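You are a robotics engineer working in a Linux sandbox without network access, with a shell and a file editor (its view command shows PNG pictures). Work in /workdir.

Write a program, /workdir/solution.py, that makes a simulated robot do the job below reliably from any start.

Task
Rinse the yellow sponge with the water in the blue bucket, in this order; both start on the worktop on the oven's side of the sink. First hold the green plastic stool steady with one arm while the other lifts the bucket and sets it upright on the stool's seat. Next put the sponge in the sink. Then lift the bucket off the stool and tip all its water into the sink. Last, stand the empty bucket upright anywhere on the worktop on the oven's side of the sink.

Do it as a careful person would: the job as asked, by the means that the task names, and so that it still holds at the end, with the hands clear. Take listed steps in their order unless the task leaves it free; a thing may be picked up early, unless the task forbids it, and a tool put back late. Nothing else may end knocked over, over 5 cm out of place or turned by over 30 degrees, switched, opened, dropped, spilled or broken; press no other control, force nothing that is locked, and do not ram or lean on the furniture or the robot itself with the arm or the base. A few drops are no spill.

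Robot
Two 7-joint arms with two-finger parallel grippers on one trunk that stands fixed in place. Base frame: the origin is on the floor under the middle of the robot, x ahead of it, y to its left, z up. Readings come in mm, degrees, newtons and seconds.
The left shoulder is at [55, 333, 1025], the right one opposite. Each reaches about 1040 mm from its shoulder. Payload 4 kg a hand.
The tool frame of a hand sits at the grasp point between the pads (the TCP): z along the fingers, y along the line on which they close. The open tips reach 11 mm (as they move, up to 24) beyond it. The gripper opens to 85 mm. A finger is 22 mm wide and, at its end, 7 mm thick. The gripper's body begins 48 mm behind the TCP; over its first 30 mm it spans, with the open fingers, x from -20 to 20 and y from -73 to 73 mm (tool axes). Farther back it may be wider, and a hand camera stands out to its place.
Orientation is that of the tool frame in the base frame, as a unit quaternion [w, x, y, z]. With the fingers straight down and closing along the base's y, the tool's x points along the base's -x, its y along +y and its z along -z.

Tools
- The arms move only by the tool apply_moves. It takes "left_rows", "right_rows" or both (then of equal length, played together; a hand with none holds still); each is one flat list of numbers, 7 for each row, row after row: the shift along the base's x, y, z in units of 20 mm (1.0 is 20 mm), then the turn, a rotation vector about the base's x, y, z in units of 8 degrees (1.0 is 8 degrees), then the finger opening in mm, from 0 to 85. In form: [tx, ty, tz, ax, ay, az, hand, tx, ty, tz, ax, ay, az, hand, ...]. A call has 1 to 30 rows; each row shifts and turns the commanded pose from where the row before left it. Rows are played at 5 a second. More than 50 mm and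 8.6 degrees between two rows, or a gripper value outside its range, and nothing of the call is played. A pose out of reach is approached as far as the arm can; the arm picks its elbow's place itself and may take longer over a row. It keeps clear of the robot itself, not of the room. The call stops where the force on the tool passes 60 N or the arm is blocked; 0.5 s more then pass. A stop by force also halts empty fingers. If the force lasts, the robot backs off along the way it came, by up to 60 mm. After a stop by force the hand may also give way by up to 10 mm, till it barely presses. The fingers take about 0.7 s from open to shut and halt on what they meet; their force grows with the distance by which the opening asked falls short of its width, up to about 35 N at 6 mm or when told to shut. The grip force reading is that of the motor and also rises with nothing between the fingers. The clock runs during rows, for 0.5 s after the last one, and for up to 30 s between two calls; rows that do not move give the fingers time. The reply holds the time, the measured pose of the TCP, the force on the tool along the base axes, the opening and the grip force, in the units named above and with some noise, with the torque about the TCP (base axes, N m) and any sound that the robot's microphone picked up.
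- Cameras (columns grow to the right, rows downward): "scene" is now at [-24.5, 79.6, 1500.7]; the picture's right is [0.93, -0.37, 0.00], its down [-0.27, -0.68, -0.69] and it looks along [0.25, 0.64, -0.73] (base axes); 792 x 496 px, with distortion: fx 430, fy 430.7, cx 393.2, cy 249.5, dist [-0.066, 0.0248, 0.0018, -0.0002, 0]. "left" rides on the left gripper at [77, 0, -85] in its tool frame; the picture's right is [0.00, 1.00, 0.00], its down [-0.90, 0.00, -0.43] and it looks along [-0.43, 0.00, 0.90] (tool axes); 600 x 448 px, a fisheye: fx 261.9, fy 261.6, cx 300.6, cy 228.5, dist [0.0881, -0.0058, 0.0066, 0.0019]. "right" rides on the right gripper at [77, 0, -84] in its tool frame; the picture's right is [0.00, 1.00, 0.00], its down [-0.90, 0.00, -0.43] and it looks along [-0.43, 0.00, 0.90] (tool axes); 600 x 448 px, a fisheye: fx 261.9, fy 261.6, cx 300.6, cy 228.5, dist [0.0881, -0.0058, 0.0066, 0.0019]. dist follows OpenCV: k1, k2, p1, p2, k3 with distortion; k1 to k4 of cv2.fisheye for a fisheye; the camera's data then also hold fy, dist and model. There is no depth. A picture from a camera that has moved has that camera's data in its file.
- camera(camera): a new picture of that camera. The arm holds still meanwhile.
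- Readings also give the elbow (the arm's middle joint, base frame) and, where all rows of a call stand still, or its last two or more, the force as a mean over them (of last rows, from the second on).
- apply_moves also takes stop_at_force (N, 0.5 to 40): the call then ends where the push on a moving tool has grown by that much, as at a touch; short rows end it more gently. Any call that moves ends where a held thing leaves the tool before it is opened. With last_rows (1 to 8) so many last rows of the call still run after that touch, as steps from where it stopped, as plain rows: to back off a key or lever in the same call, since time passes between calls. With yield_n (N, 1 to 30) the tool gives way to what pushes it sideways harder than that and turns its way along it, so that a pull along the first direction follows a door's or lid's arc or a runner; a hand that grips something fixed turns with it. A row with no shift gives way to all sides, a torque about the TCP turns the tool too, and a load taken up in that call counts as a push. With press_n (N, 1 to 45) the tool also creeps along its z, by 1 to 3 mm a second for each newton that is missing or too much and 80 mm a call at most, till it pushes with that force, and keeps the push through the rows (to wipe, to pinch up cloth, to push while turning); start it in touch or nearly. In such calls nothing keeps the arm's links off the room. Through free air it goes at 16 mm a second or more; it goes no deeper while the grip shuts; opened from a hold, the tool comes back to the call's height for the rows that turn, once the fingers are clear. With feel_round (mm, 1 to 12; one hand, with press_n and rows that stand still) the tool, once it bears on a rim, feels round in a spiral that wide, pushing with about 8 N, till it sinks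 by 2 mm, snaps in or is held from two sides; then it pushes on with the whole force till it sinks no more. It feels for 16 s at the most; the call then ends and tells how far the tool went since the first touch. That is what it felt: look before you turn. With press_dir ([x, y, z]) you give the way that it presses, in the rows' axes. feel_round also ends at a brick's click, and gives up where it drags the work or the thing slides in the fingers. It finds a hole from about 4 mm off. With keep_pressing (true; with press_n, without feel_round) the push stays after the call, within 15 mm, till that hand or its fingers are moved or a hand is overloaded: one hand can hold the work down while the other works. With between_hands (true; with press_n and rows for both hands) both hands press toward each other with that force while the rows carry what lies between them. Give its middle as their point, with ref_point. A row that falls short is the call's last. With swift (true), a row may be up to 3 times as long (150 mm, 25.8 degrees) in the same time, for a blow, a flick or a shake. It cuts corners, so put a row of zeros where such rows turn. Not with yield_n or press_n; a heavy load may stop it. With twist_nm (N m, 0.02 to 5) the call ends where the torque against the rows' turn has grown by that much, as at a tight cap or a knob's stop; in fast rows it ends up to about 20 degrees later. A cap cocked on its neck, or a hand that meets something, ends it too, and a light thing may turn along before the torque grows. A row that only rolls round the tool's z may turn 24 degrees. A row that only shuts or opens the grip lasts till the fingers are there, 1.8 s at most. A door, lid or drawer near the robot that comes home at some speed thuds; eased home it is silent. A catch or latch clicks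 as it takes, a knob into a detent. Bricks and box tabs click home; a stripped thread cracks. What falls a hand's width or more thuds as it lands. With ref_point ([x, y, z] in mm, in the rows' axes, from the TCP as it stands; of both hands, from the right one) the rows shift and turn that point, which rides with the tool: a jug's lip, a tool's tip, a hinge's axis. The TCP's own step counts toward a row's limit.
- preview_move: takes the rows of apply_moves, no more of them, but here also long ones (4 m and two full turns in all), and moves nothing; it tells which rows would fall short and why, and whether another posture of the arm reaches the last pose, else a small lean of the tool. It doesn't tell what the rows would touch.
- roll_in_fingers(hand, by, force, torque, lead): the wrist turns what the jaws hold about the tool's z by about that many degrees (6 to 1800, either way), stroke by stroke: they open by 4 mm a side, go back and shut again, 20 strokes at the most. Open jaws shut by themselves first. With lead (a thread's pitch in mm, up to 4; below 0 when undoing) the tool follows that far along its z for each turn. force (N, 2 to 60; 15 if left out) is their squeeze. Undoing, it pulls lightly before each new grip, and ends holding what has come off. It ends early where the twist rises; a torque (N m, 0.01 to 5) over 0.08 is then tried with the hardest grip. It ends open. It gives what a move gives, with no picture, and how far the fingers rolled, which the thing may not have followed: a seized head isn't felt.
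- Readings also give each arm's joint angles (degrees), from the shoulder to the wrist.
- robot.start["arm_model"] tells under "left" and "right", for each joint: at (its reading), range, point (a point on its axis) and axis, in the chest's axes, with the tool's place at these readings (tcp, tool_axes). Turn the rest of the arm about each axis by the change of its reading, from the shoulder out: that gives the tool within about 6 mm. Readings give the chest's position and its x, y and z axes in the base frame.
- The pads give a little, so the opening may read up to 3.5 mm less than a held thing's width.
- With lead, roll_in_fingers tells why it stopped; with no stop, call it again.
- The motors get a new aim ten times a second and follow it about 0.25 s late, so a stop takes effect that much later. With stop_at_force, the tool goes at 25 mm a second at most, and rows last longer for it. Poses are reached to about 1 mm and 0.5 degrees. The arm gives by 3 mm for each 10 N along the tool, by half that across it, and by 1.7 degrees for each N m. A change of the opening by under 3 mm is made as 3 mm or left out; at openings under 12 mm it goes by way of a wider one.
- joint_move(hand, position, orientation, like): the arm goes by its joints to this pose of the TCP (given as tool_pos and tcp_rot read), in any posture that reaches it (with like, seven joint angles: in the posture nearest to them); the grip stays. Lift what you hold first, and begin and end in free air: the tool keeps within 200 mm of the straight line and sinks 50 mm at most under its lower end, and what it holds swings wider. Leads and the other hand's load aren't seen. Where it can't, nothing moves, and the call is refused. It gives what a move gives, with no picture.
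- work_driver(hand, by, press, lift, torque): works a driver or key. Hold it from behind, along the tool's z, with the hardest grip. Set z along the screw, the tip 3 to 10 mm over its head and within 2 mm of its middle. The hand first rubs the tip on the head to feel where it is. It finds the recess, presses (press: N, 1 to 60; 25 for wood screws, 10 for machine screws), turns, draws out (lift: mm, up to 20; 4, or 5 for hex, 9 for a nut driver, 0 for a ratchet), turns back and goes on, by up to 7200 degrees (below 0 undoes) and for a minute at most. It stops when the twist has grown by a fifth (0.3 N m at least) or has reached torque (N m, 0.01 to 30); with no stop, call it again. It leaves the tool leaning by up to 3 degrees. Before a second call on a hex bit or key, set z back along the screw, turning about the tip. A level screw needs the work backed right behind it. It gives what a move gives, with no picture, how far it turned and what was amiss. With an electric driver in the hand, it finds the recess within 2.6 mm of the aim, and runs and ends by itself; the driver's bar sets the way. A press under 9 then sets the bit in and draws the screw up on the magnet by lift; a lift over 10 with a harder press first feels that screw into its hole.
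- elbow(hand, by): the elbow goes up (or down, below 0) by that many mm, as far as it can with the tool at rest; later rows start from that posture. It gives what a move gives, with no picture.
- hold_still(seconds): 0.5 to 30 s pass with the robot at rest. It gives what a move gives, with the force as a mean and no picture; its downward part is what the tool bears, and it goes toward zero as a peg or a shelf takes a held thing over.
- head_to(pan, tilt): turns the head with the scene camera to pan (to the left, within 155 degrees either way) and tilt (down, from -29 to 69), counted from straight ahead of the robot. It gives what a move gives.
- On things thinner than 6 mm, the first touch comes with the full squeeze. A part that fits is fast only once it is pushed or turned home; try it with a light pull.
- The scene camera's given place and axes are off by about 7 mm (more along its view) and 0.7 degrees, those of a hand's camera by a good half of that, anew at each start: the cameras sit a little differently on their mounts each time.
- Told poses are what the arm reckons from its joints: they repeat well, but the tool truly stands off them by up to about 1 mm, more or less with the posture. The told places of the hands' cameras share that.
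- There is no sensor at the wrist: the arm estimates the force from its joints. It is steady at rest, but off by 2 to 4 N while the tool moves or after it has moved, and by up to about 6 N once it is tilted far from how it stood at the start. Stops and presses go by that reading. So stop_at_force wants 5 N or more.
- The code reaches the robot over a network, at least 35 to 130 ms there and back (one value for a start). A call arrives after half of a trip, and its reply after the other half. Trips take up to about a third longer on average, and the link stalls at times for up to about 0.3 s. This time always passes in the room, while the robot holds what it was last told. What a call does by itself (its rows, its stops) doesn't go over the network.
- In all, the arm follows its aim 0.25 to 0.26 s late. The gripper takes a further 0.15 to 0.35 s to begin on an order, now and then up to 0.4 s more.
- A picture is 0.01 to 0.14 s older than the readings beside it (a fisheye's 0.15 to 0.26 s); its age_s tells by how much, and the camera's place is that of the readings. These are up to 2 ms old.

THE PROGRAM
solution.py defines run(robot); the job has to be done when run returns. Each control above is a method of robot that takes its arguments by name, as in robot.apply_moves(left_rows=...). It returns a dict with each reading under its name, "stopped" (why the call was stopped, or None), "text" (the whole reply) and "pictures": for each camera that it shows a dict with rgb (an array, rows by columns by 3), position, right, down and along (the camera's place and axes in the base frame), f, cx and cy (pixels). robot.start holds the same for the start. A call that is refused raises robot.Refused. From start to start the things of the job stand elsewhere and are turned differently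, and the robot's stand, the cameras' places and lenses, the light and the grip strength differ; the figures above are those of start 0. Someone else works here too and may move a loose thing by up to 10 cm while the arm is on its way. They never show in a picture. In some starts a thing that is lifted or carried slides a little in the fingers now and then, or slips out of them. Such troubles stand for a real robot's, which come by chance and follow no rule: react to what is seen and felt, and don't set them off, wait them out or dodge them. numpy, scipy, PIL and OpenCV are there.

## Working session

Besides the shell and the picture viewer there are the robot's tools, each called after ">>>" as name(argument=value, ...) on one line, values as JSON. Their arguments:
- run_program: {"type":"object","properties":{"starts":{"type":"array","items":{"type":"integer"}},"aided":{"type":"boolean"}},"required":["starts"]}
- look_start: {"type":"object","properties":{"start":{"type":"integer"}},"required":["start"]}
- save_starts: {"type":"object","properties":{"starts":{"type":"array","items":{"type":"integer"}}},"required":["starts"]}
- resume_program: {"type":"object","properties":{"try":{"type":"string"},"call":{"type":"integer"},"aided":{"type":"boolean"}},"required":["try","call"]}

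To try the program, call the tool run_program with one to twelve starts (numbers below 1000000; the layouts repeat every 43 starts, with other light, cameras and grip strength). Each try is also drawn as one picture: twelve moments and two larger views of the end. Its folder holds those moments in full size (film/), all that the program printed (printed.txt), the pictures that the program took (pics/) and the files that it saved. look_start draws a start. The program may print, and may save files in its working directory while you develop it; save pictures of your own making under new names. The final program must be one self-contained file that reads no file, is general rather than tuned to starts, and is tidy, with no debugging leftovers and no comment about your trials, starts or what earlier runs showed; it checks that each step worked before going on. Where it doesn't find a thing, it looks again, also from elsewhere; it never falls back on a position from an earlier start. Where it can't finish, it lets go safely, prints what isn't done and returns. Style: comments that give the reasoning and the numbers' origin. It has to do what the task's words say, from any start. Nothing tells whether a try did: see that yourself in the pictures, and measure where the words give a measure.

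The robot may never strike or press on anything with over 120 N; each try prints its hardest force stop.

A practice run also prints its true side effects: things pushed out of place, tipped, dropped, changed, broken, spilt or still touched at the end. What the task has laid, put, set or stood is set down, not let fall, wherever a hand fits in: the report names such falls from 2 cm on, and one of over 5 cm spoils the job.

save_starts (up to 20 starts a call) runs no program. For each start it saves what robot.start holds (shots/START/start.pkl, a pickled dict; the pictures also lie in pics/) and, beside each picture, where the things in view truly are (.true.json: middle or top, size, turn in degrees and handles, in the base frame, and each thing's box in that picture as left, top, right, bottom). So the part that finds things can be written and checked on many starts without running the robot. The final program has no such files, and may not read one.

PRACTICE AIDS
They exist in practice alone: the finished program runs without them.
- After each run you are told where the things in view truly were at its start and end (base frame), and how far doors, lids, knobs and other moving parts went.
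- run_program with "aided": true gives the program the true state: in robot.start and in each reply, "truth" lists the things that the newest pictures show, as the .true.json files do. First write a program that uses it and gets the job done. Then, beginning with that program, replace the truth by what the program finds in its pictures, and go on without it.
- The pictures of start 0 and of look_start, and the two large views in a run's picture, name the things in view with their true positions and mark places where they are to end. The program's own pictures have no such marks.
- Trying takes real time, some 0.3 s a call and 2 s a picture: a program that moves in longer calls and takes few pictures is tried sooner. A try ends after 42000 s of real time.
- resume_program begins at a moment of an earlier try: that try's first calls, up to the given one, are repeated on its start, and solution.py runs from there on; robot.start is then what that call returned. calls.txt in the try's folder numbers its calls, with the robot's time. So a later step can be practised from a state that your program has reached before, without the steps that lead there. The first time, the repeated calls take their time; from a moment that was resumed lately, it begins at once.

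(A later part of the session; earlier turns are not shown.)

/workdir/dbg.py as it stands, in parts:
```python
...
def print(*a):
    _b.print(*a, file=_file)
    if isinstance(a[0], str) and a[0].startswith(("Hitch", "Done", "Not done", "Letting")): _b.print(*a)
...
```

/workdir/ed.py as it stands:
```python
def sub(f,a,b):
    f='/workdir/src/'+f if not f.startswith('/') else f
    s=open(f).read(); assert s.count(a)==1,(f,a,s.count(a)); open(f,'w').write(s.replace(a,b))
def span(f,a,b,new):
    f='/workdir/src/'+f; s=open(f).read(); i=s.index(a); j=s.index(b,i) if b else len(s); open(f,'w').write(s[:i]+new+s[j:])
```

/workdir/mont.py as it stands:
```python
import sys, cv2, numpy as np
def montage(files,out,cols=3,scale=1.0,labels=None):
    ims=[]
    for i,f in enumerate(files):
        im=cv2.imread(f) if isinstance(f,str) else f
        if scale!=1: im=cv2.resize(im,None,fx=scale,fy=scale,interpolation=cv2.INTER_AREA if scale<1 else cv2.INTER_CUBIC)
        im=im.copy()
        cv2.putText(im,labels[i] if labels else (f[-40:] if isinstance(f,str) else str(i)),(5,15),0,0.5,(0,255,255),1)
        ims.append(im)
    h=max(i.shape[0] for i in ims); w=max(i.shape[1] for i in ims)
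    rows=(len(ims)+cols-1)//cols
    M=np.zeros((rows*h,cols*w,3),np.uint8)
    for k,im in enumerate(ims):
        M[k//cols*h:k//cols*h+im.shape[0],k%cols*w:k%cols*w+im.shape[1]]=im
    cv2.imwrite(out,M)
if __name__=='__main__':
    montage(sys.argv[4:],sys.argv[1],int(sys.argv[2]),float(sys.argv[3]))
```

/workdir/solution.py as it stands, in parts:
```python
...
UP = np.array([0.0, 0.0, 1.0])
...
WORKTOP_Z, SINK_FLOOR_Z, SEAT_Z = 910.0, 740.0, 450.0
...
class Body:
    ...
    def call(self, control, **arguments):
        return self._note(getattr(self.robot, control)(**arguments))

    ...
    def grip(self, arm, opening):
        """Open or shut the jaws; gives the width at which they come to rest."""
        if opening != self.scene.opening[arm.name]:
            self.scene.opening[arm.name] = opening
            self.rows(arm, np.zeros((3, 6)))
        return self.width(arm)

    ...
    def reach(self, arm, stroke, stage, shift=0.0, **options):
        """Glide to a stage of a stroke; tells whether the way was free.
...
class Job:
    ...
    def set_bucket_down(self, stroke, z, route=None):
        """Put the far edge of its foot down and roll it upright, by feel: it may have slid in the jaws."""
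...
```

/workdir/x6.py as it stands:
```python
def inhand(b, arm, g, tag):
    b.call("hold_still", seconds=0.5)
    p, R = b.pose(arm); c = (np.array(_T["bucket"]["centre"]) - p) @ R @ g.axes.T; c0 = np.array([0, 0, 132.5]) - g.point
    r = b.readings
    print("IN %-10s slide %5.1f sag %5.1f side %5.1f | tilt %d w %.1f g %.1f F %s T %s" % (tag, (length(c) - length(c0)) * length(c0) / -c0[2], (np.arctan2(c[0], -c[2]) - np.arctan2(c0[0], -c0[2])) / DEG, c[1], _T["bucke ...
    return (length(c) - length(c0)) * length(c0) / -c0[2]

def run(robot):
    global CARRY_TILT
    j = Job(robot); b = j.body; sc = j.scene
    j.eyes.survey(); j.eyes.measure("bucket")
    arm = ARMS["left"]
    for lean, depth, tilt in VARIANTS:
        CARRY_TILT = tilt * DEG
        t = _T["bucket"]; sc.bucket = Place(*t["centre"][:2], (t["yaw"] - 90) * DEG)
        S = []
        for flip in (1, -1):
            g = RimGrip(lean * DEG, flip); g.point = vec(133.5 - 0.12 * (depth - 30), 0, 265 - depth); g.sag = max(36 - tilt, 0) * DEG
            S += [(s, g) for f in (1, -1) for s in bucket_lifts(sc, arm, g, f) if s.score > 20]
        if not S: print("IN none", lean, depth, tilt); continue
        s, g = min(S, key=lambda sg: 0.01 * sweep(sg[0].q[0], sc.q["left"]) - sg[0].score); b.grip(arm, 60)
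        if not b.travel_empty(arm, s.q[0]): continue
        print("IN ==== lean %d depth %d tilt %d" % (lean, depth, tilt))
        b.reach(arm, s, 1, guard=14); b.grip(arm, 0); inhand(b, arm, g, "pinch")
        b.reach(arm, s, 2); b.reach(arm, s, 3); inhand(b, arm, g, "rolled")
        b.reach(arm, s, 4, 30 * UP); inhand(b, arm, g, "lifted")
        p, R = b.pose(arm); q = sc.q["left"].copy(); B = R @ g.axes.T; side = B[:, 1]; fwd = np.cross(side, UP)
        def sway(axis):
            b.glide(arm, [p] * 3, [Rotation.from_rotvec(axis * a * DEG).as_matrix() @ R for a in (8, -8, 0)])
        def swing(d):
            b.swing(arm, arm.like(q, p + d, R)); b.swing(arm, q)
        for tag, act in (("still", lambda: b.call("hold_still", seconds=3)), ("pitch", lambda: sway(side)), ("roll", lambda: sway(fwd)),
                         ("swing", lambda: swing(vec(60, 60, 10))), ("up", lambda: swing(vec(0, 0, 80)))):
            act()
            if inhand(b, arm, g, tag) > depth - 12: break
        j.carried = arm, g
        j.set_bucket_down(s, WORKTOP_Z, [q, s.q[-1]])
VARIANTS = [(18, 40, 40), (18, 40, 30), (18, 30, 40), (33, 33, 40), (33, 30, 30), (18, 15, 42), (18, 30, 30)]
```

View /tmp/m.png

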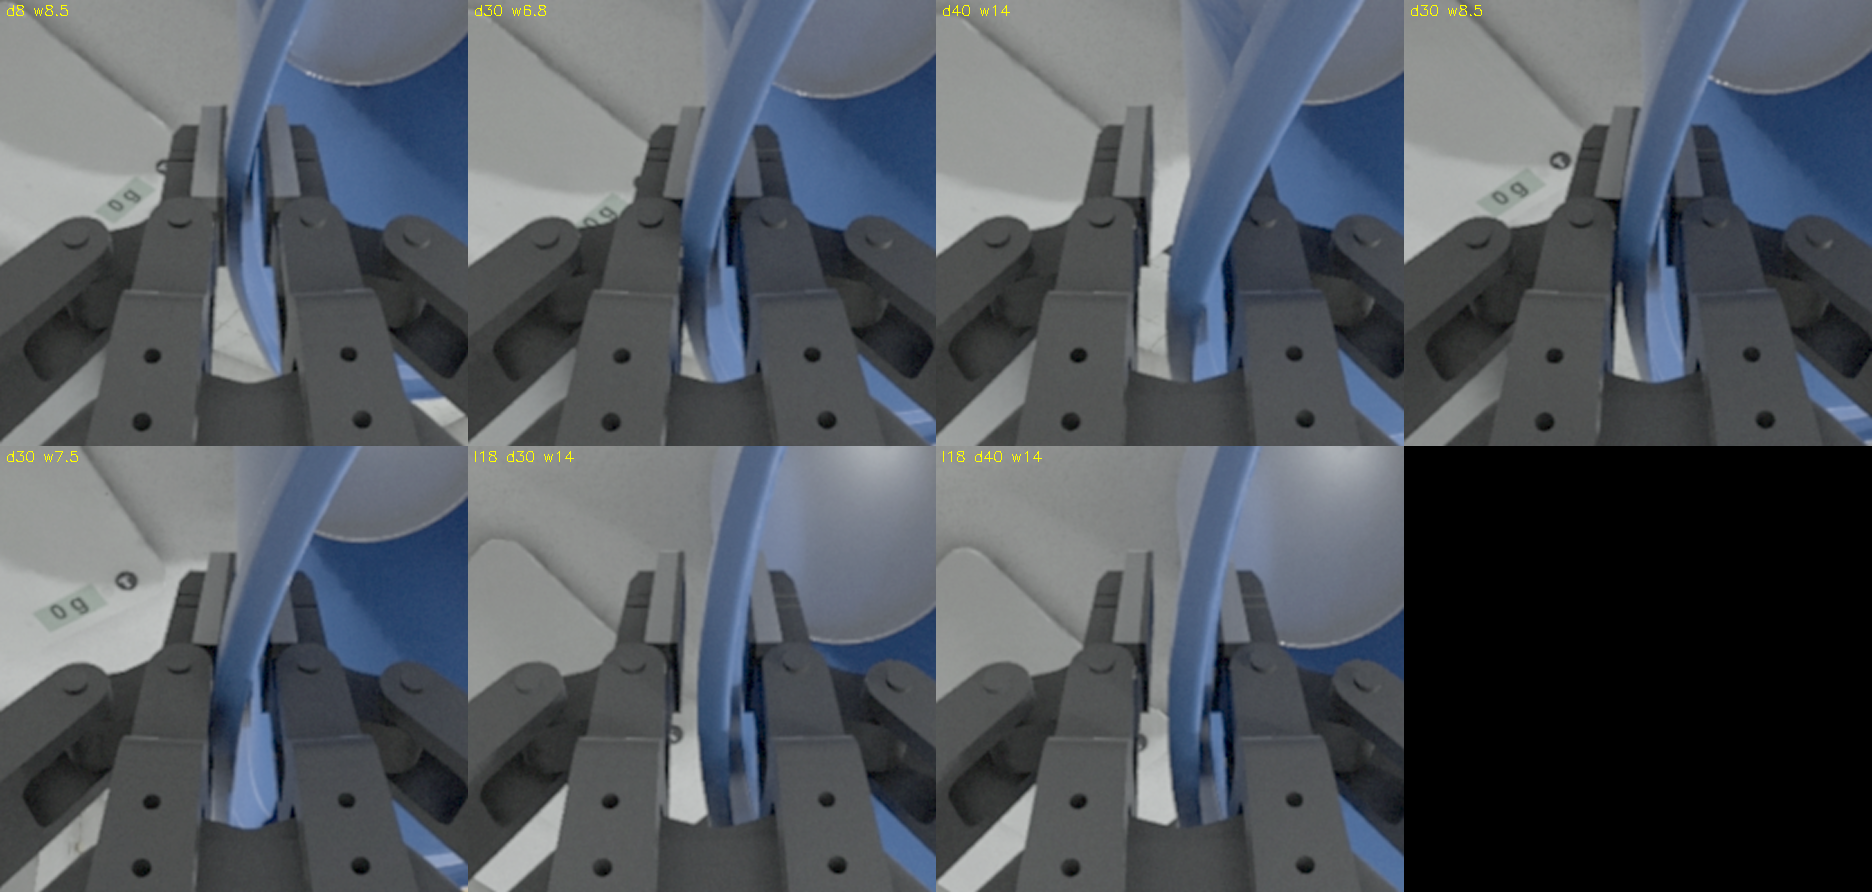

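```bash
cd /workdir && export OMP_NUM_THREADS=1
python3 - <<'E'
from ed import *
f='/workdir/x6.py'
sub(f,'b.reach(arm, s, 4, 30 * UP); inhand(b, arm, g, "lifted")','b.reach(arm, s, 4, 5 * UP); inhand(b, arm, g, "lifted"); b.call("camera", camera="left")')
sub(f,'133.5 - 0.12','131 - 0.12')
sub(f,'> depth - 12: break','> depth + 2: break')
sub(f,'''        j.set_bucket_down(s, WORKTOP_Z, [q, s.q[-1]])''','''        try: j.set_bucket_down(s, WORKTOP_Z, [q, s.q[-1]])
        except Hitch as h: print("IN hitch", h); b.grip(arm, 60); b.call("hold_still", seconds=2)''')
sub(f,'[(18, 40, 40), (18, 40, 30), (18, 30, 40), (33, 33, 40), (33, 30, 30), (18, 15, 42), (18, 30, 30)]','[(18, 18, 40), (18, 18, 30), (18, 30, 30), (33, 14, 40), (18, 10, 40), (18, 30, 40), (33, 30, 30), (45, 12, 40), (18, 18, 36), (18, 40, 30)]')
E
cat src/*.py dbg.py x6.py > solution.py
```

```text
(no output)
```

>>> run_program(starts=[57], aided=true)

```text
start 57: the program ran to its end; ended at 452 s after 243 calls; force stops 0; side effects: bucket tipped; spilled 832 ml or g; bucket was dropped, not set down; something was spilt; pressed on oven with the arm or base; picture: runs/028_start57/film.png
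truly, at the start (base frame, mm): plastic stool middle [482.0, 108.0, 225.0], turned 128.0 degrees; bucket middle [342.0, 600.0, 1042.0], turned 94.0 degrees; green stool seat top [482.0, 108.0, 450.0], turned 128.0 degrees; sponge middle [323.0, 1027.0, 926.0]; sink bowl inside top [772.0, 793.0, 740.0], turned 0.0 degrees; sink bowl middle [772.0, 794.0, 752.0], turned 0.0 degrees; bucket handle middle [475.0, 608.0, 1148.0], turned to 93.0 degrees (shut 93.0, open -93.0); kitchen scale tare button middle [85.0, 574.0, 929.0], slid to -0.0 (shut 0.0, open 2.0); kitchen scale middle [30.0, 660.0, 919.0], turned 0.0 degrees
truly, at the end (base frame, mm): plastic stool middle [482.0, 108.0, 225.0], turned 128.0 degrees; bucket middle [218.0, 806.0, 1035.0], turned 50.0 degrees; green stool seat top [482.0, 108.0, 450.0], turned 128.0 degrees; sponge middle [323.0, 1027.0, 926.0]; sink bowl inside top [772.0, 793.0, 740.0], turned 0.0 degrees; sink bowl middle [772.0, 794.0, 752.0], turned 0.0 degrees; bucket handle middle [365.0, 762.0, 950.0], turned to 89.0 degrees (shut 93.0, open -93.0); steel mixing bowl middle [22.0, 955.0, 965.0], turned -179.0 degrees; kitchen scale middle [30.0, 660.0, 919.0], turned 0.0 degrees; kitchen scale tare button middle [85.0, 574.0, 929.0], slid to -0.0 (shut 0.0, open 2.0)
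truly, parts that move: bucket handle turns from 93 (shut) to -93 (open) degrees: 93 at the start, 61.1 to 93 on the way, 89 at the end; kitchen scale tare button slides from 0 (shut) to 2 (open) mm: -0 at the start, -0 to -0 on the way, -0 at the end; top baking unit drawer slides from 0 (shut) to 475 (open) mm: 0 at the start, 0 to 0 on the way, 0 at the end
```

```bash
cd /workdir; grep "^IN\|STOP" runs/028_start57/log.txt | cut -c1-170; ls runs/028_start57/pics | grep png
```

```text
IN ==== lean 18 depth 18 tilt 40
IN pinch      slide   0.5 sag   0.7 side   1.2 | tilt 0 w 9.2 g 22.7 F [1.4, 2.0, 1.6] T [-0.12, -0.06, 0.08]
IN rolled     slide  -0.6 sag  -1.2 side   2.4 | tilt 39 w 10.0 g 22.9 F [0.5, 0.1, 4.1] T [-0.52, -0.7, -0.14]
IN lifted     slide   2.3 sag   6.4 side  -0.6 | tilt 47 w 8.0 g 22.9 F [-1.7, 2.6, -10.8] T [-0.25, -0.14, -0.26]
IN still      slide   2.2 sag   5.0 side  -0.1 | tilt 46 w 8.0 g 23.1 F [-2.4, 0.4, -11.4] T [-0.24, -0.31, -0.19]
IN pitch      slide   4.2 sag   5.2 side  -0.3 | tilt 45 w 8.0 g 22.8 F [-1.9, 2.7, -12.8] T [-0.27, -0.41, -0.16]
IN roll       slide   4.0 sag   5.7 side   1.3 | tilt 46 w 8.0 g 22.6 F [-1.6, 0.5, -10.2] T [-0.53, -0.3, -0.15]
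IN swing      slide   4.6 sag   5.5 side   0.7 | tilt 46 w 8.0 g 22.5 F [-2.2, 1.6, -10.8] T [-0.12, -0.52, -0.21]
      #24 apply_moves STOPPED None ['left hand out of reach, approached as far as the arm can: row 5 (row 5: joint 6 at its end (1 is at the shoulder); short by 10.0 mm a
IN up         slide   5.4 sag   5.3 side  -2.3 | tilt 46 w 8.0 g 22.6 F [-0.9, 1.6, -11.3] T [-0.22, -0.21, -0.18]
IN ==== lean 18 depth 18 tilt 30
IN pinch      slide  -0.3 sag   0.3 side  -3.9 | tilt 0 w 10.8 g 22.6 F [-2.1, -1.1, -0.3] T [-0.45, -0.37, -0.34]
IN rolled     slide  11.5 sag  -3.4 side  -5.8 | tilt 24 w 10.8 g 21.9 F [-4.5, 2.2, 5.2] T [-0.17, -0.51, -0.35]
IN lifted     slide  20.6 sag  13.0 side   0.3 | tilt 40 w 9.2 g 22.5 F [-1.2, 1.3, -11.7] T [-0.26, -0.35, -0.31]
IN still      slide  25.6 sag  14.3 side   2.1 | tilt 42 w 8.8 g 22.3 F [-1.2, 0.8, -11.5] T [-0.16, -0.26, -0.24]
IN hitch the bucket jammed or slipped out as it was rolled upright
IN ==== lean 18 depth 30 tilt 30
IN pinch      slide  18.9 sag  18.7 side  -1.6 | tilt 0 w 0.0 g 18.1 F [-0.4, -0.7, -0.1] T [0.13, -0.05, -0.03]
IN rolled     slide  33.1 sag  25.1 side  -1.0 | tilt 0 w 0.0 g 18.3 F [-0.2, 2.5, 1.3] T [-0.4, -0.1, -0.26]
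IN lifted     slide 124.9 sag  23.8 side  -2.0 | tilt 0 w 0.0 g 17.9 F [-0.4, 0.8, 1.0] T [-0.07, -0.09, -0.22]
IN still      slide 124.9 sag  23.8 side  -2.0 | tilt 0 w 0.0 g 18.7 F [-0.5, 0.7, 1.0] T [-0.07, -0.09, -0.22]
IN hitch the bucket slipped out
IN ==== lean 33 depth 14 tilt 40
IN pinch      slide   1.0 sag   0.6 side  -9.6 | tilt 0 w 8.5 g 22.5 F [-1.3, -2.4, -0.3] T [-0.09, -0.21, -0.58]
IN rolled     slide   0.7 sag  -0.5 side  -9.0 | tilt 39 w 8.8 g 22.9 F [-0.2, -0.3, 2.5] T [-0.19, -0.77, -0.48]
IN lifted     slide   5.2 sag   3.2 side  -9.0 | tilt 44 w 8.5 g 22.5 F [-1.8, 0.2, -11.4] T [-0.42, -0.14, -0.28]
IN still      slide   5.3 sag   4.5 side  -8.8 | tilt 45 w 8.0 g 23.1 F [-2.7, 0.6, -11.2] T [-0.48, 0.05, -0.57]
IN pitch      slide   7.1 sag   5.6 side  -9.0 | tilt 46 w 8.0 g 23.1 F [-2.7, 1.4, -12.4] T [-0.39, -0.19, -0.29]
IN roll       slide   8.8 sag   5.1 side -10.3 | tilt 45 w 8.5 g 22.9 F [-1.1, 0.9, -11.2] T [-0.28, 0.09, -0.34]
IN swing      slide  12.5 sag   5.9 side -11.3 | tilt 45 w 8.5 g 22.5 F [-2.7, 0.7, -11.2] T [-0.55, 0.07, -0.27]
IN up         slide  18.2 sag   6.0 side -16.6 | tilt 45 w 8.5 g 22.5 F [-2.2, 1.3, -11.1] T [-0.6, 0.03, -0.25]
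IN ==== lean 18 depth 10 tilt 40
IN pinch      slide   1.0 sag   0.4 side  -6.9 | tilt 0 w 10.0 g 22.7 F [-3.9, -2.2, 0.6] T [-0.01, -0.7, -0.54]
IN rolled     slide  -0.1 sag  -4.9 side  -7.1 | tilt 35 w 10.8 g 22.8 F [-3.6, 0.0, 5.7] T [-0.17, -0.5, -0.38]
      #149 apply_moves STOPPED stopped in row 4 (left hand): the held thing left the tool; the commanded pose is now the measured one ['stopped in row 4 (left hand): the 
IN lifted     slide 160.3 sag  34.9 side -21.4 | tilt 87 w 0.0 g 18.2 F [-0.8, 0.5, 0.9] T [-0.08, -0.09, -0.12]
IN still      slide 229.8 sag  42.6 side -22.3 | tilt 80 w 0.0 g 18.0 F [-0.6, 0.7, 1.0] T [-0.1, -0.08, -0.11]
IN hitch the bucket slipped out
IN ==== lean 18 depth 30 tilt 40
IN pinch      slide   6.8 sag   2.2 side   0.7 | tilt 80 w 0.0 g 17.8 F [-0.4, -1.1, 1.4] T [0.08, -0.06, 0.14]
IN rolled     slide  79.4 sag  32.0 side   0.1 | tilt 80 w 0.0 g 17.5 F [-2.6, 2.5, 3.0] T [-0.68, -0.45, -0.22]
IN lifted     slide 167.3 sag  28.1 side  -0.6 | tilt 80 w 0.0 g 17.5 F [-1.8, 1.9, 1.1] T [-0.31, -0.21, -0.24]
IN still      slide 167.3 sag  28.1 side  -0.6 | tilt 80 w 0.0 g 17.1 F [-1.7, 1.9, 1.2] T [-0.32, -0.21, -0.24]
IN hitch the bucket slipped out
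IN ==== lean 33 depth 30 tilt 30
IN pinch      slide   7.4 sag   1.3 side  -1.3 | tilt 80 w 0.0 g 18.3 F [-1.6, 0.6, 1.0] T [-0.07, -0.09, -0.3]
IN rolled     slide  43.7 sag  27.3 side   0.7 | tilt 80 w 0.0 g 18.4 F [-2.2, 0.9, 2.6] T [-0.25, -0.28, -0.26]
IN lifted     slide 136.5 sag  25.7 side  -0.6 | tilt 80 w 0.0 g 19.0 F [-1.1, 0.1, 0.7] T [0.14, -0.08, -0.23]
IN still      slide 136.4 sag  25.6 side  -0.6 | tilt 80 w 0.0 g 18.6 F [-1.1, 0.0, 0.8] T [0.13, -0.08, -0.22]
IN hitch the bucket slipped out
IN ==== lean 45 depth 12 tilt 40
IN pinch      slide   7.6 sag   1.8 side  -0.4 | tilt 80 w 0.0 g 19.0 F [-0.4, 0.2, -0.8] T [-0.12, -0.09, -0.13]
IN rolled     slide  78.7 sag  28.7 side   0.8 | tilt 80 w 0.0 g 18.4 F [-2.9, 1.7, -0.8] T [-0.04, -0.27, -0.43]
IN lifted     slide 160.0 sag  25.0 side   0.3 | tilt 80 w 0.0 g 18.8 F [-1.9, 0.4, 1.0] T [-0.14, -0.15, -0.46]
IN still      slide 160.0 sag  25.0 side   0.3 | tilt 80 w 0.0 g 18.1 F [-1.8, 0.5, 1.0] T [-0.14, -0.15, -0.46]
IN hitch the bucket slipped out
IN ==== lean 18 depth 18 tilt 36
IN pinch      slide   7.9 sag   1.6 side  -0.0 | tilt 80 w 0.0 g 18.5 F [-2.5, -0.6, 0.7] T [0.16, -0.28, -0.27]
IN rolled     slide  63.7 sag  27.9 side   0.6 | tilt 80 w 0.0 g 18.7 F [-3.6, 1.9, 3.1] T [-0.41, -0.46, -0.26]
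IN lifted     slide 150.3 sag  25.4 side  -0.0 | tilt 80 w 0.0 g 18.9 F [-1.6, 1.0, 2.7] T [-0.18, -0.43, -0.18]
IN still      slide 150.3 sag  25.4 side  -0.0 | tilt 80 w 0.0 g 18.6 F [-1.7, 1.2, 2.9] T [-0.22, -0.45, -0.19]
IN hitch the bucket slipped out
IN ==== lean 18 depth 40 tilt 30
IN pinch      slide  10.7 sag   1.6 side  -3.6 | tilt 80 w 0.0 g 18.9 F [-1.1, -0.3, -0.2] T [0.0, -0.17, -0.19]
IN rolled     slide  41.0 sag  27.6 side  -4.7 | tilt 80 w 0.0 g 18.7 F [-2.3, 0.5, 0.9] T [-0.14, -0.41, -0.17]
IN lifted     slide 140.2 sag  27.0 side  -3.8 | tilt 80 w 0.0 g 18.5 F [-2.6, 0.6, 2.1] T [-0.19, -0.43, -0.15]
IN still      slide 140.2 sag  27.0 side  -3.8 | tilt 80 w 0.0 g 18.3 F [-2.3, 0.6, 2.0] T [-0.18, -0.4, -0.14]
IN hitch the bucket slipped out
000_left.png
000_right.png
000_scene.png
004_left.png
018_left.png
065_left.png
107_left.png
126_left.png
185_left.png
204_left.png
223_left.png
240_left.png
259_left.png
277_left.png
```

```bash
cd /workdir
python3 - <<'E'
import cv2,numpy as np
from mont import montage
ims=[]
for n in ('018','065','126'):
    im=cv2.imread(f'runs/028_start57/pics/{n}_left.png')[150:448,170:430]
    ims.append(np.uint8(255*(im/255.)**0.55))
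montage(ims,'/tmp/m.png',3,2)
E
grep -v "^IN" runs/028_start57/log.txt | cut -c1-190 | sed -n 9,75p
```

```text
  23.0 #6  reach 1 14 free off [1, 0, 0] F [-1.4, -0.2, 0.2] w 60.5 q [16, 9, 103, 90, -25, 82, 38] | b [342, 600, 1042] y4 t0 st [482, 108] 128 sp [323, 1027, 926]
  24.9 #7  grip 0 F [1.5, 2.0, 1.7] w 9.2 q [15, 9, 103, 90, -25, 82, 37] | b [342, 600, 1042] y3 t0 st [482, 108] 128 sp [323, 1027, 926]
  28.1 #9  reach 2  free off [1, -1, -1] F [-0.5, 1.0, -3.3] w 9.5 q [34, 30, 121, 81, -26, 91, 32] | b [383, 563, 1069] y2 t19 st [482, 108] 128 sp [323, 1027, 926]
  30.2 #10  reach 3  free off [0, 1, 2] F [-1.2, 0.9, 3.5] w 10.0 q [36, 46, 120, 67, -22, 100, 24] | b [426, 527, 1078] y-3 t39 st [482, 108] 128 sp [323, 1027, 926]
  32.6 #12  reach 4  free off [-1, 1, 3] F [-2.0, 2.4, -13.7] w 8.0 q [31, 42, 118, 54, -21, 109, 25] | b [411, 540, 1127] y-11 t45 st [482, 108] 128 sp [323, 1027, 926]
      REFUSED joint_move it found no way there; nothing moved
      #24 apply_moves STOPPED None ['left hand out of reach, approached as far as the arm can: row 5 (row 5: joint 6 at its end (1 is at the shoulder); short by 10.0 mm and 0.0 degrees)']
   carry route 2 stops, rooms min [100, 56, 45] ends [100, 69, 45] [194, 65, 56] 0s
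  60.2 #28  weight 10.7 F [-2.1, 1.9, -10.7] w 8.0 q [32, 22, 70, 55, 16, 106, -4] | b [412, 543, 1121] y-11 t45 st [482, 108] 128 sp [323, 1027, 926]
  63.0 #29  reach 3 7 TOUCH off [1, 0, 7] F [-1.7, 2.2, -9.3] w 8.0 q [37, 20, 69, 66, 18, 99, -10] | b [412, 543, 1077] y-12 t45 st [482, 108] 128 sp [323, 1027, 926]
  65.8 #30  reach 2 18 TOUCH off [52, -45, 33] F [-1.3, 1.1, -8.2] w 8.0 q [39, 11, 71, 70, 18, 95, -11] | b [394, 558, 1078] y-8 t38 st [482, 108] 128 sp [323, 1027, 926]
  67.0 #31  weight 8.1 F [-1.3, 0.9, -8.1] w 8.0 q [38, 11, 71, 70, 18, 96, -11] | b [392, 560, 1078] y-8 t39 st [482, 108] 128 sp [323, 1027, 926]
  70.3 #32  reach 2 18 free off [-1, 0, 25] F [-2.1, 0.9, -8.1] w 7.5 q [41, -5, 70, 75, 23, 93, -14] | b [359, 586, 1076] y-4 t30 st [482, 108] 128 sp [323, 1027, 926]
  75.8 #33  reach 1 18 free off [0, 0, 14] F [-0.5, -0.5, -3.8] w 8.5 q [36, -30, 70, 87, 25, 83, -13] | b [336, 600, 1047] y1 t3 st [482, 108] 128 sp [323, 1027, 926]
  77.3 #34  reach 1 14 TOUCH off [0, 0, 4] F [-1.0, -1.1, -4.0] w 8.8 q [35, -30, 70, 90, 25, 81, -13] | b [339, 597, 1043] y1 t0 st [482, 108] 128 sp [323, 1027, 926]
  78.4 #35  reach 1 14 TOUCH off [-1, 0, 4] F [-2.4, 0.1, -2.3] w 8.8 q [35, -30, 70, 89, 25, 81, -13] | b [338, 597, 1043] y1 t0 st [482, 108] 128 sp [323, 1027, 926]
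  82.8 #37  reach 0  free off [1, -1, -1] F [-1.0, -0.5, -0.8] w 60.5 q [40, -25, 73, 73, 24, 94, -9] | b [338, 597, 1042] y1 t0 st [482, 108] 128 sp [323, 1027, 926]
  84.5 #38 == set_bucket_down | b [338, 597, 1042] y1 t0 st [482, 108] 128 sp [323, 1027, 926]
  92.7 #41  reach 1 14 free off [-1, 0, -1] F [-2.6, -0.4, -0.4] w 60.5 q [41, -10, 105, 86, -4, 78, 26] | b [338, 597, 1042] y1 t0 st [482, 108] 128 sp [323, 1027, 926]
  94.7 #42  grip 0 F [-1.9, -1.0, -0.4] w 10.8 q [41, -11, 105, 86, -4, 78, 26] | b [338, 597, 1043] y1 t0 st [482, 108] 128 sp [323, 1027, 926]
  97.4 #44  reach 2  free off [0, 1, 1] F [-4.0, -0.2, 1.7] w 10.8 q [40, 18, 119, 84, -20, 85, 37] | b [370, 566, 1061] y6 t12 st [482, 108] 128 sp [323, 1027, 926]
  99.2 #45  reach 3  free off [1, 1, 2] F [-4.7, 2.4, 5.4] w 10.8 q [46, 32, 122, 79, -19, 89, 32] | b [403, 530, 1073] y6 t24 st [482, 108] 128 sp [323, 1027, 926]
 101.6 #47  reach 4  free off [2, -3, 2] F [0.5, -1.9, -10.7] w 9.5 q [43, 29, 120, 67, -17, 98, 32] | b [377, 548, 1111] y0 t35 st [482, 108] 128 sp [323, 1027, 926]
   carry route 2 stops, rooms min [138, 56, 47] ends [163, 62, 73] [179, 58, 58] 0s
      REFUSED joint_move it found no way there; nothing moved
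 109.7 #52  STRAYED want [83, -9, 87, 68, 40, 105, -17] F [-1.3, -0.1, -10.6] w 8.8 q [42, 29, 118, 67, -17, 98, 31] | b [361, 567, 1100] y0 t42 st [482, 108] 128 sp [323, 1027, 926]
   carry route 4 stops, rooms min [140, 58, 58] ends [166, 59, 72] [179, 58, 58] 0s
 116.0 #56  weight 11.1 F [0.0, 0.2, -11.1] w 8.5 q [84, -8, 90, 67, 39, 105, -16] | b [360, 567, 1100] y1 t42 st [482, 108] 128 sp [323, 1027, 926]
 117.8 #57  reach 3 7 TOUCH off [0, 0, 31] F [-2.7, 0.4, -8.4] w 8.5 q [75, -8, 82, 73, 38, 101, -19] | b [361, 568, 1078] y1 t41 st [482, 108] 128 sp [323, 1027, 926]
 121.7 #58  reach 2 18 free off [0, 1, 62] F [-2.3, -1.1, -13.1] w 9.5 q [60, -24, 67, 69, 39, 104, -15] | b [312, 617, 1078] y-2 t38 st [482, 108] 128 sp [323, 1027, 926]
 122.9 #59  reach 1 18 TOUCH off [41, -51, 113] F [-1.2, 2.1, -8.2] w 9.5 q [59, -24, 67, 69, 39, 103, -15] | b [310, 620, 1078] y-1 t37 st [482, 108] 128 sp [323, 1027, 926]
 124.1 #60  weight 9.8 F [-0.8, 1.5, -9.8] w 9.5 q [59, -24, 66, 69, 39, 103, -15] | b [310, 620, 1078] y-1 t37 st [482, 108] 128 sp [323, 1027, 926]
 125.4 #61  reach 1 18 TOUCH off [38, -46, 113] F [-1.6, 0.6, -10.7] w 9.5 q [59, -25, 67, 69, 38, 103, -14] | b [308, 622, 1078] y-1 t36 st [482, 108] 128 sp [323, 1027, 926]
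 126.5 #62  weight 11.4 F [-1.3, 0.3, -11.4] w 9.5 q [59, -25, 67, 69, 38, 103, -14] | b [308, 623, 1078] y-1 t37 st [482, 108] 128 sp [323, 1027, 926]
 127.9 #63  reach 1 18 TOUCH off [33, -40, 112] F [-2.5, 0.0, -10.8] w 9.5 q [58, -26, 67, 68, 38, 104, -14] | b [306, 625, 1078] y-1 t35 st [482, 108] 128 sp [323, 1027, 926]
 129.1 #64  weight 11.9 F [-2.3, 0.1, -11.9] w 9.5 q [58, -26, 67, 68, 38, 103, -14] | b [306, 626, 1078] y-1 t35 st [482, 108] 128 sp [323, 1027, 926]
 130.4 #65  reach 1 18 TOUCH off [28, -35, 111] F [-2.7, -1.0, -10.0] w 9.5 q [57, -27, 67, 68, 38, 104, -13] | b [303, 629, 1078] y0 t34 st [482, 108] 128 sp [323, 1027, 926]
 131.6 #66  weight 10.6 F [-2.8, -1.1, -10.6] w 9.5 q [57, -27, 67, 68, 38, 104, -13] | b [303, 629, 1078] y0 t34 st [482, 108] 128 sp [323, 1027, 926]
 132.8 #67  reach 1 18 TOUCH off [23, -29, 111] F [-0.8, 0.3, -9.8] w 9.5 q [57, -28, 67, 67, 37, 104, -12] | b [301, 632, 1078] y1 t34 st [482, 108] 128 sp [323, 1027, 926]
 134.0 #68  weight 8.9 F [-0.2, 0.9, -8.9] w 9.5 q [57, -28, 67, 67, 37, 104, -12] | b [301, 632, 1078] y1 t34 st [482, 108] 128 sp [323, 1027, 926]
 135.3 #69  reach 1 18 TOUCH off [19, -26, 111] F [-2.3, 0.3, -8.7] w 9.5 q [56, -29, 67, 67, 37, 104, -12] | b [298, 635, 1078] y1 t33 st [482, 108] 128 sp [323, 1027, 926]
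 136.4 #70  weight 9.7 F [-0.8, -0.3, -9.7] w 9.5 q [57, -29, 67, 67, 37, 104, -12] | b [298, 635, 1078] y1 t33 st [482, 108] 128 sp [323, 1027, 926]
 137.8 #71  reach 1 18 TOUCH off [14, -20, 111] F [-0.3, 1.3, -8.2] w 9.5 q [56, -30, 68, 66, 36, 104, -11] | b [295, 638, 1077] y2 t32 st [482, 108] 128 sp [323, 1027, 926]
 147.7 #75  reach 1 14 TOUCH off [-3, 4, 47] F [-1.5, -0.4, 1.5] w 60.5 q [40, -30, 84, 75, 23, 89, 4] | b [261, 680, 1042] y3 t0 st [482, 108] 128 sp [323, 1027, 926]
 149.6 #76  grip 0 F [-0.5, -0.8, -0.1] w 0.0 q [41, -30, 84, 75, 23, 89, 5] | b [261, 680, 1042] y3 t0 st [482, 108] 128 sp [323, 1027, 926]
 152.2 #78  reach 2  free off [0, 0, 0] F [-1.5, 1.4, 2.1] w 0.0 q [33, -18, 74, 84, 26, 83, 0] | b [261, 680, 1042] y3 t0 st [482, 108] 128 sp [323, 1027, 926]
 153.9 #79  reach 3  free off [0, 0, 1] F [-1.2, 2.4, 1.7] w 0.0 q [28, -8, 59, 84, 33, 87, -7] | b [261, 680, 1042] y3 t0 st [482, 108] 128 sp [323, 1027, 926]
 156.3 #81  reach 4  free off [0, 0, 5] F [-0.9, 0.6, 1.2] w 0.0 q [28, -4, 64, 71, 28, 94, 2] | b [261, 680, 1042] y3 t0 st [482, 108] 128 sp [323, 1027, 926]
   carry route 2 stops, rooms min [166, 58, 55] ends [184, 63, 73] [166, 58, 55] 0s
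 165.3 #87  weight -2.1 F [-0.5, 0.9, 2.1] w 0.0 q [58, -18, 70, 73, 48, 104, -14] | b [261, 680, 1042] y3 t0 st [482, 108] 128 sp [323, 1027, 926]
 176.8 #91  reach 1 14 free off [0, 0, 1] F [-0.6, -0.1, 0.0] w 59.5 q [26, -28, 89, 87, 7, 67, 29] | b [261, 680, 1042] y3 t0 st [482, 108] 128 sp [323, 1027, 926]
 178.8 #92  grip 0 F [-1.5, -2.4, -0.3] w 8.5 q [26, -29, 89, 87, 7, 68, 29] | b [268, 685, 1042] y7 t0 st [482, 108] 128 sp [323, 1027, 926]
 182.0 #94  reach 2  free off [-1, 0, -2] F [-1.7, 2.2, -0.4] w 8.8 q [-6, -18, 43, 94, 17, 64, 14] | b [303, 644, 1068] y7 t19 st [482, 108] 128 sp [323, 1027, 926]
 184.1 #95  reach 3  free off [2, -1, 2] F [-0.5, -0.4, 0.9] w 8.8 q [-10, -13, 6, 97, 42, 75, -15] | b [339, 598, 1077] y1 t39 st [482, 108] 128 sp [323, 1027, 926]
 186.7 #97  reach 4  free off [0, 0, 3] F [1.8, -0.1, -11.6] w 8.5 q [-10, -11, 6, 85, 41, 84, -8] | b [327, 606, 1126] y0 t42 st [482, 108] 128 sp [323, 1027, 926]
   carry route 2 stops, rooms min [159, 65, 66] ends [162, 69, 66] [167, 65, 75] 0s
 215.6 #113  weight 10.7 F [-1.5, 1.4, -10.7] w 8.5 q [47, -20, 39, 87, 58, 98, -22] | b [322, 620, 1113] y-1 t45 st [482, 108] 128 sp [323, 1027, 926]
 218.1 #114  reach 3 7 TOUCH off [0, -1, 15] F [-1.4, -0.2, -9.1] w 8.5 q [45, -21, 38, 95, 58, 94, -28] | b [323, 620, 1076] y-1 t45 st [482, 108] 128 sp [323, 1027, 926]
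 220.9 #115  reach 2 18 TOUCH off [43, -56, 40] F [-3.6, -0.7, -2.2] w 8.5 q [43, -29, 39, 94, 58, 93, -25] | b [310, 637, 1077] y3 t38 st [482, 108] 128 sp [323, 1027, 926]
 222.0 #116  weight 2.9 F [-3.6, -0.7, -2.9] w 8.5 q [43, -29, 39, 94, 58, 93, -25] | b [310, 637, 1077] y3 t38 st [482, 108] 128 sp [323, 1027, 926]
 225.5 #117  reach 2 18 free off [1, 0, 42] F [-1.8, -0.1, -12.5] w 8.0 q [44, -38, 44, 85, 56, 94, -16] | b [265, 690, 1078] y1 t38 st [482, 108] 128 sp [323, 1027, 926]
 227.0 #118  reach 1 18 TOUCH off [54, -70, 104] F [-1.5, -0.7, -9.9] w 8.0 q [43, -40, 45, 84, 55, 94, -15] | b [262, 695, 1077] y2 t36 st [482, 108] 128 sp [323, 1027, 926]
 228.2 #119  weight 10.3 F [-1.1, -0.6, -10.3] w 8.0 q [43, -40, 45, 84, 55, 94, -15] | b [262, 695, 1077] y2 t36 st [482, 108] 128 sp [323, 1027, 926]
 229.6 #120  reach 1 18 TOUCH off [48, -62, 103] F [-0.1, 1.3, -8.5] w 8.0 q [43, -41, 46, 83, 55, 94, -14] | b [259, 698, 1077] y3 t34 st [482, 108] 128 sp [323, 1027, 926]
 230.7 #121  weight 9.7 F [-0.1, 1.2, -9.7] w 8.0 q [43, -41, 46, 83, 55, 94, -14] | b [259, 698, 1077] y3 t34 st [482, 108] 128 sp [323, 1027, 926]
 232.2 #122  reach 1 18 TOUCH off [41, -54, 101] F [-1.1, 0.8, -9.1] w 8.0 q [43, -42, 46, 82, 54, 94, -13] | b [256, 702, 1077] y3 t33 st [482, 108] 128 sp [323, 1027, 926]
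 233.3 #123  weight 10.2 F [-1.1, 0.5, -10.2] w 8.0 q [43, -42, 46, 82, 54, 94, -13] | b [256, 702, 1077] y3 t33 st [482, 108] 128 sp [323, 1027, 926]
```

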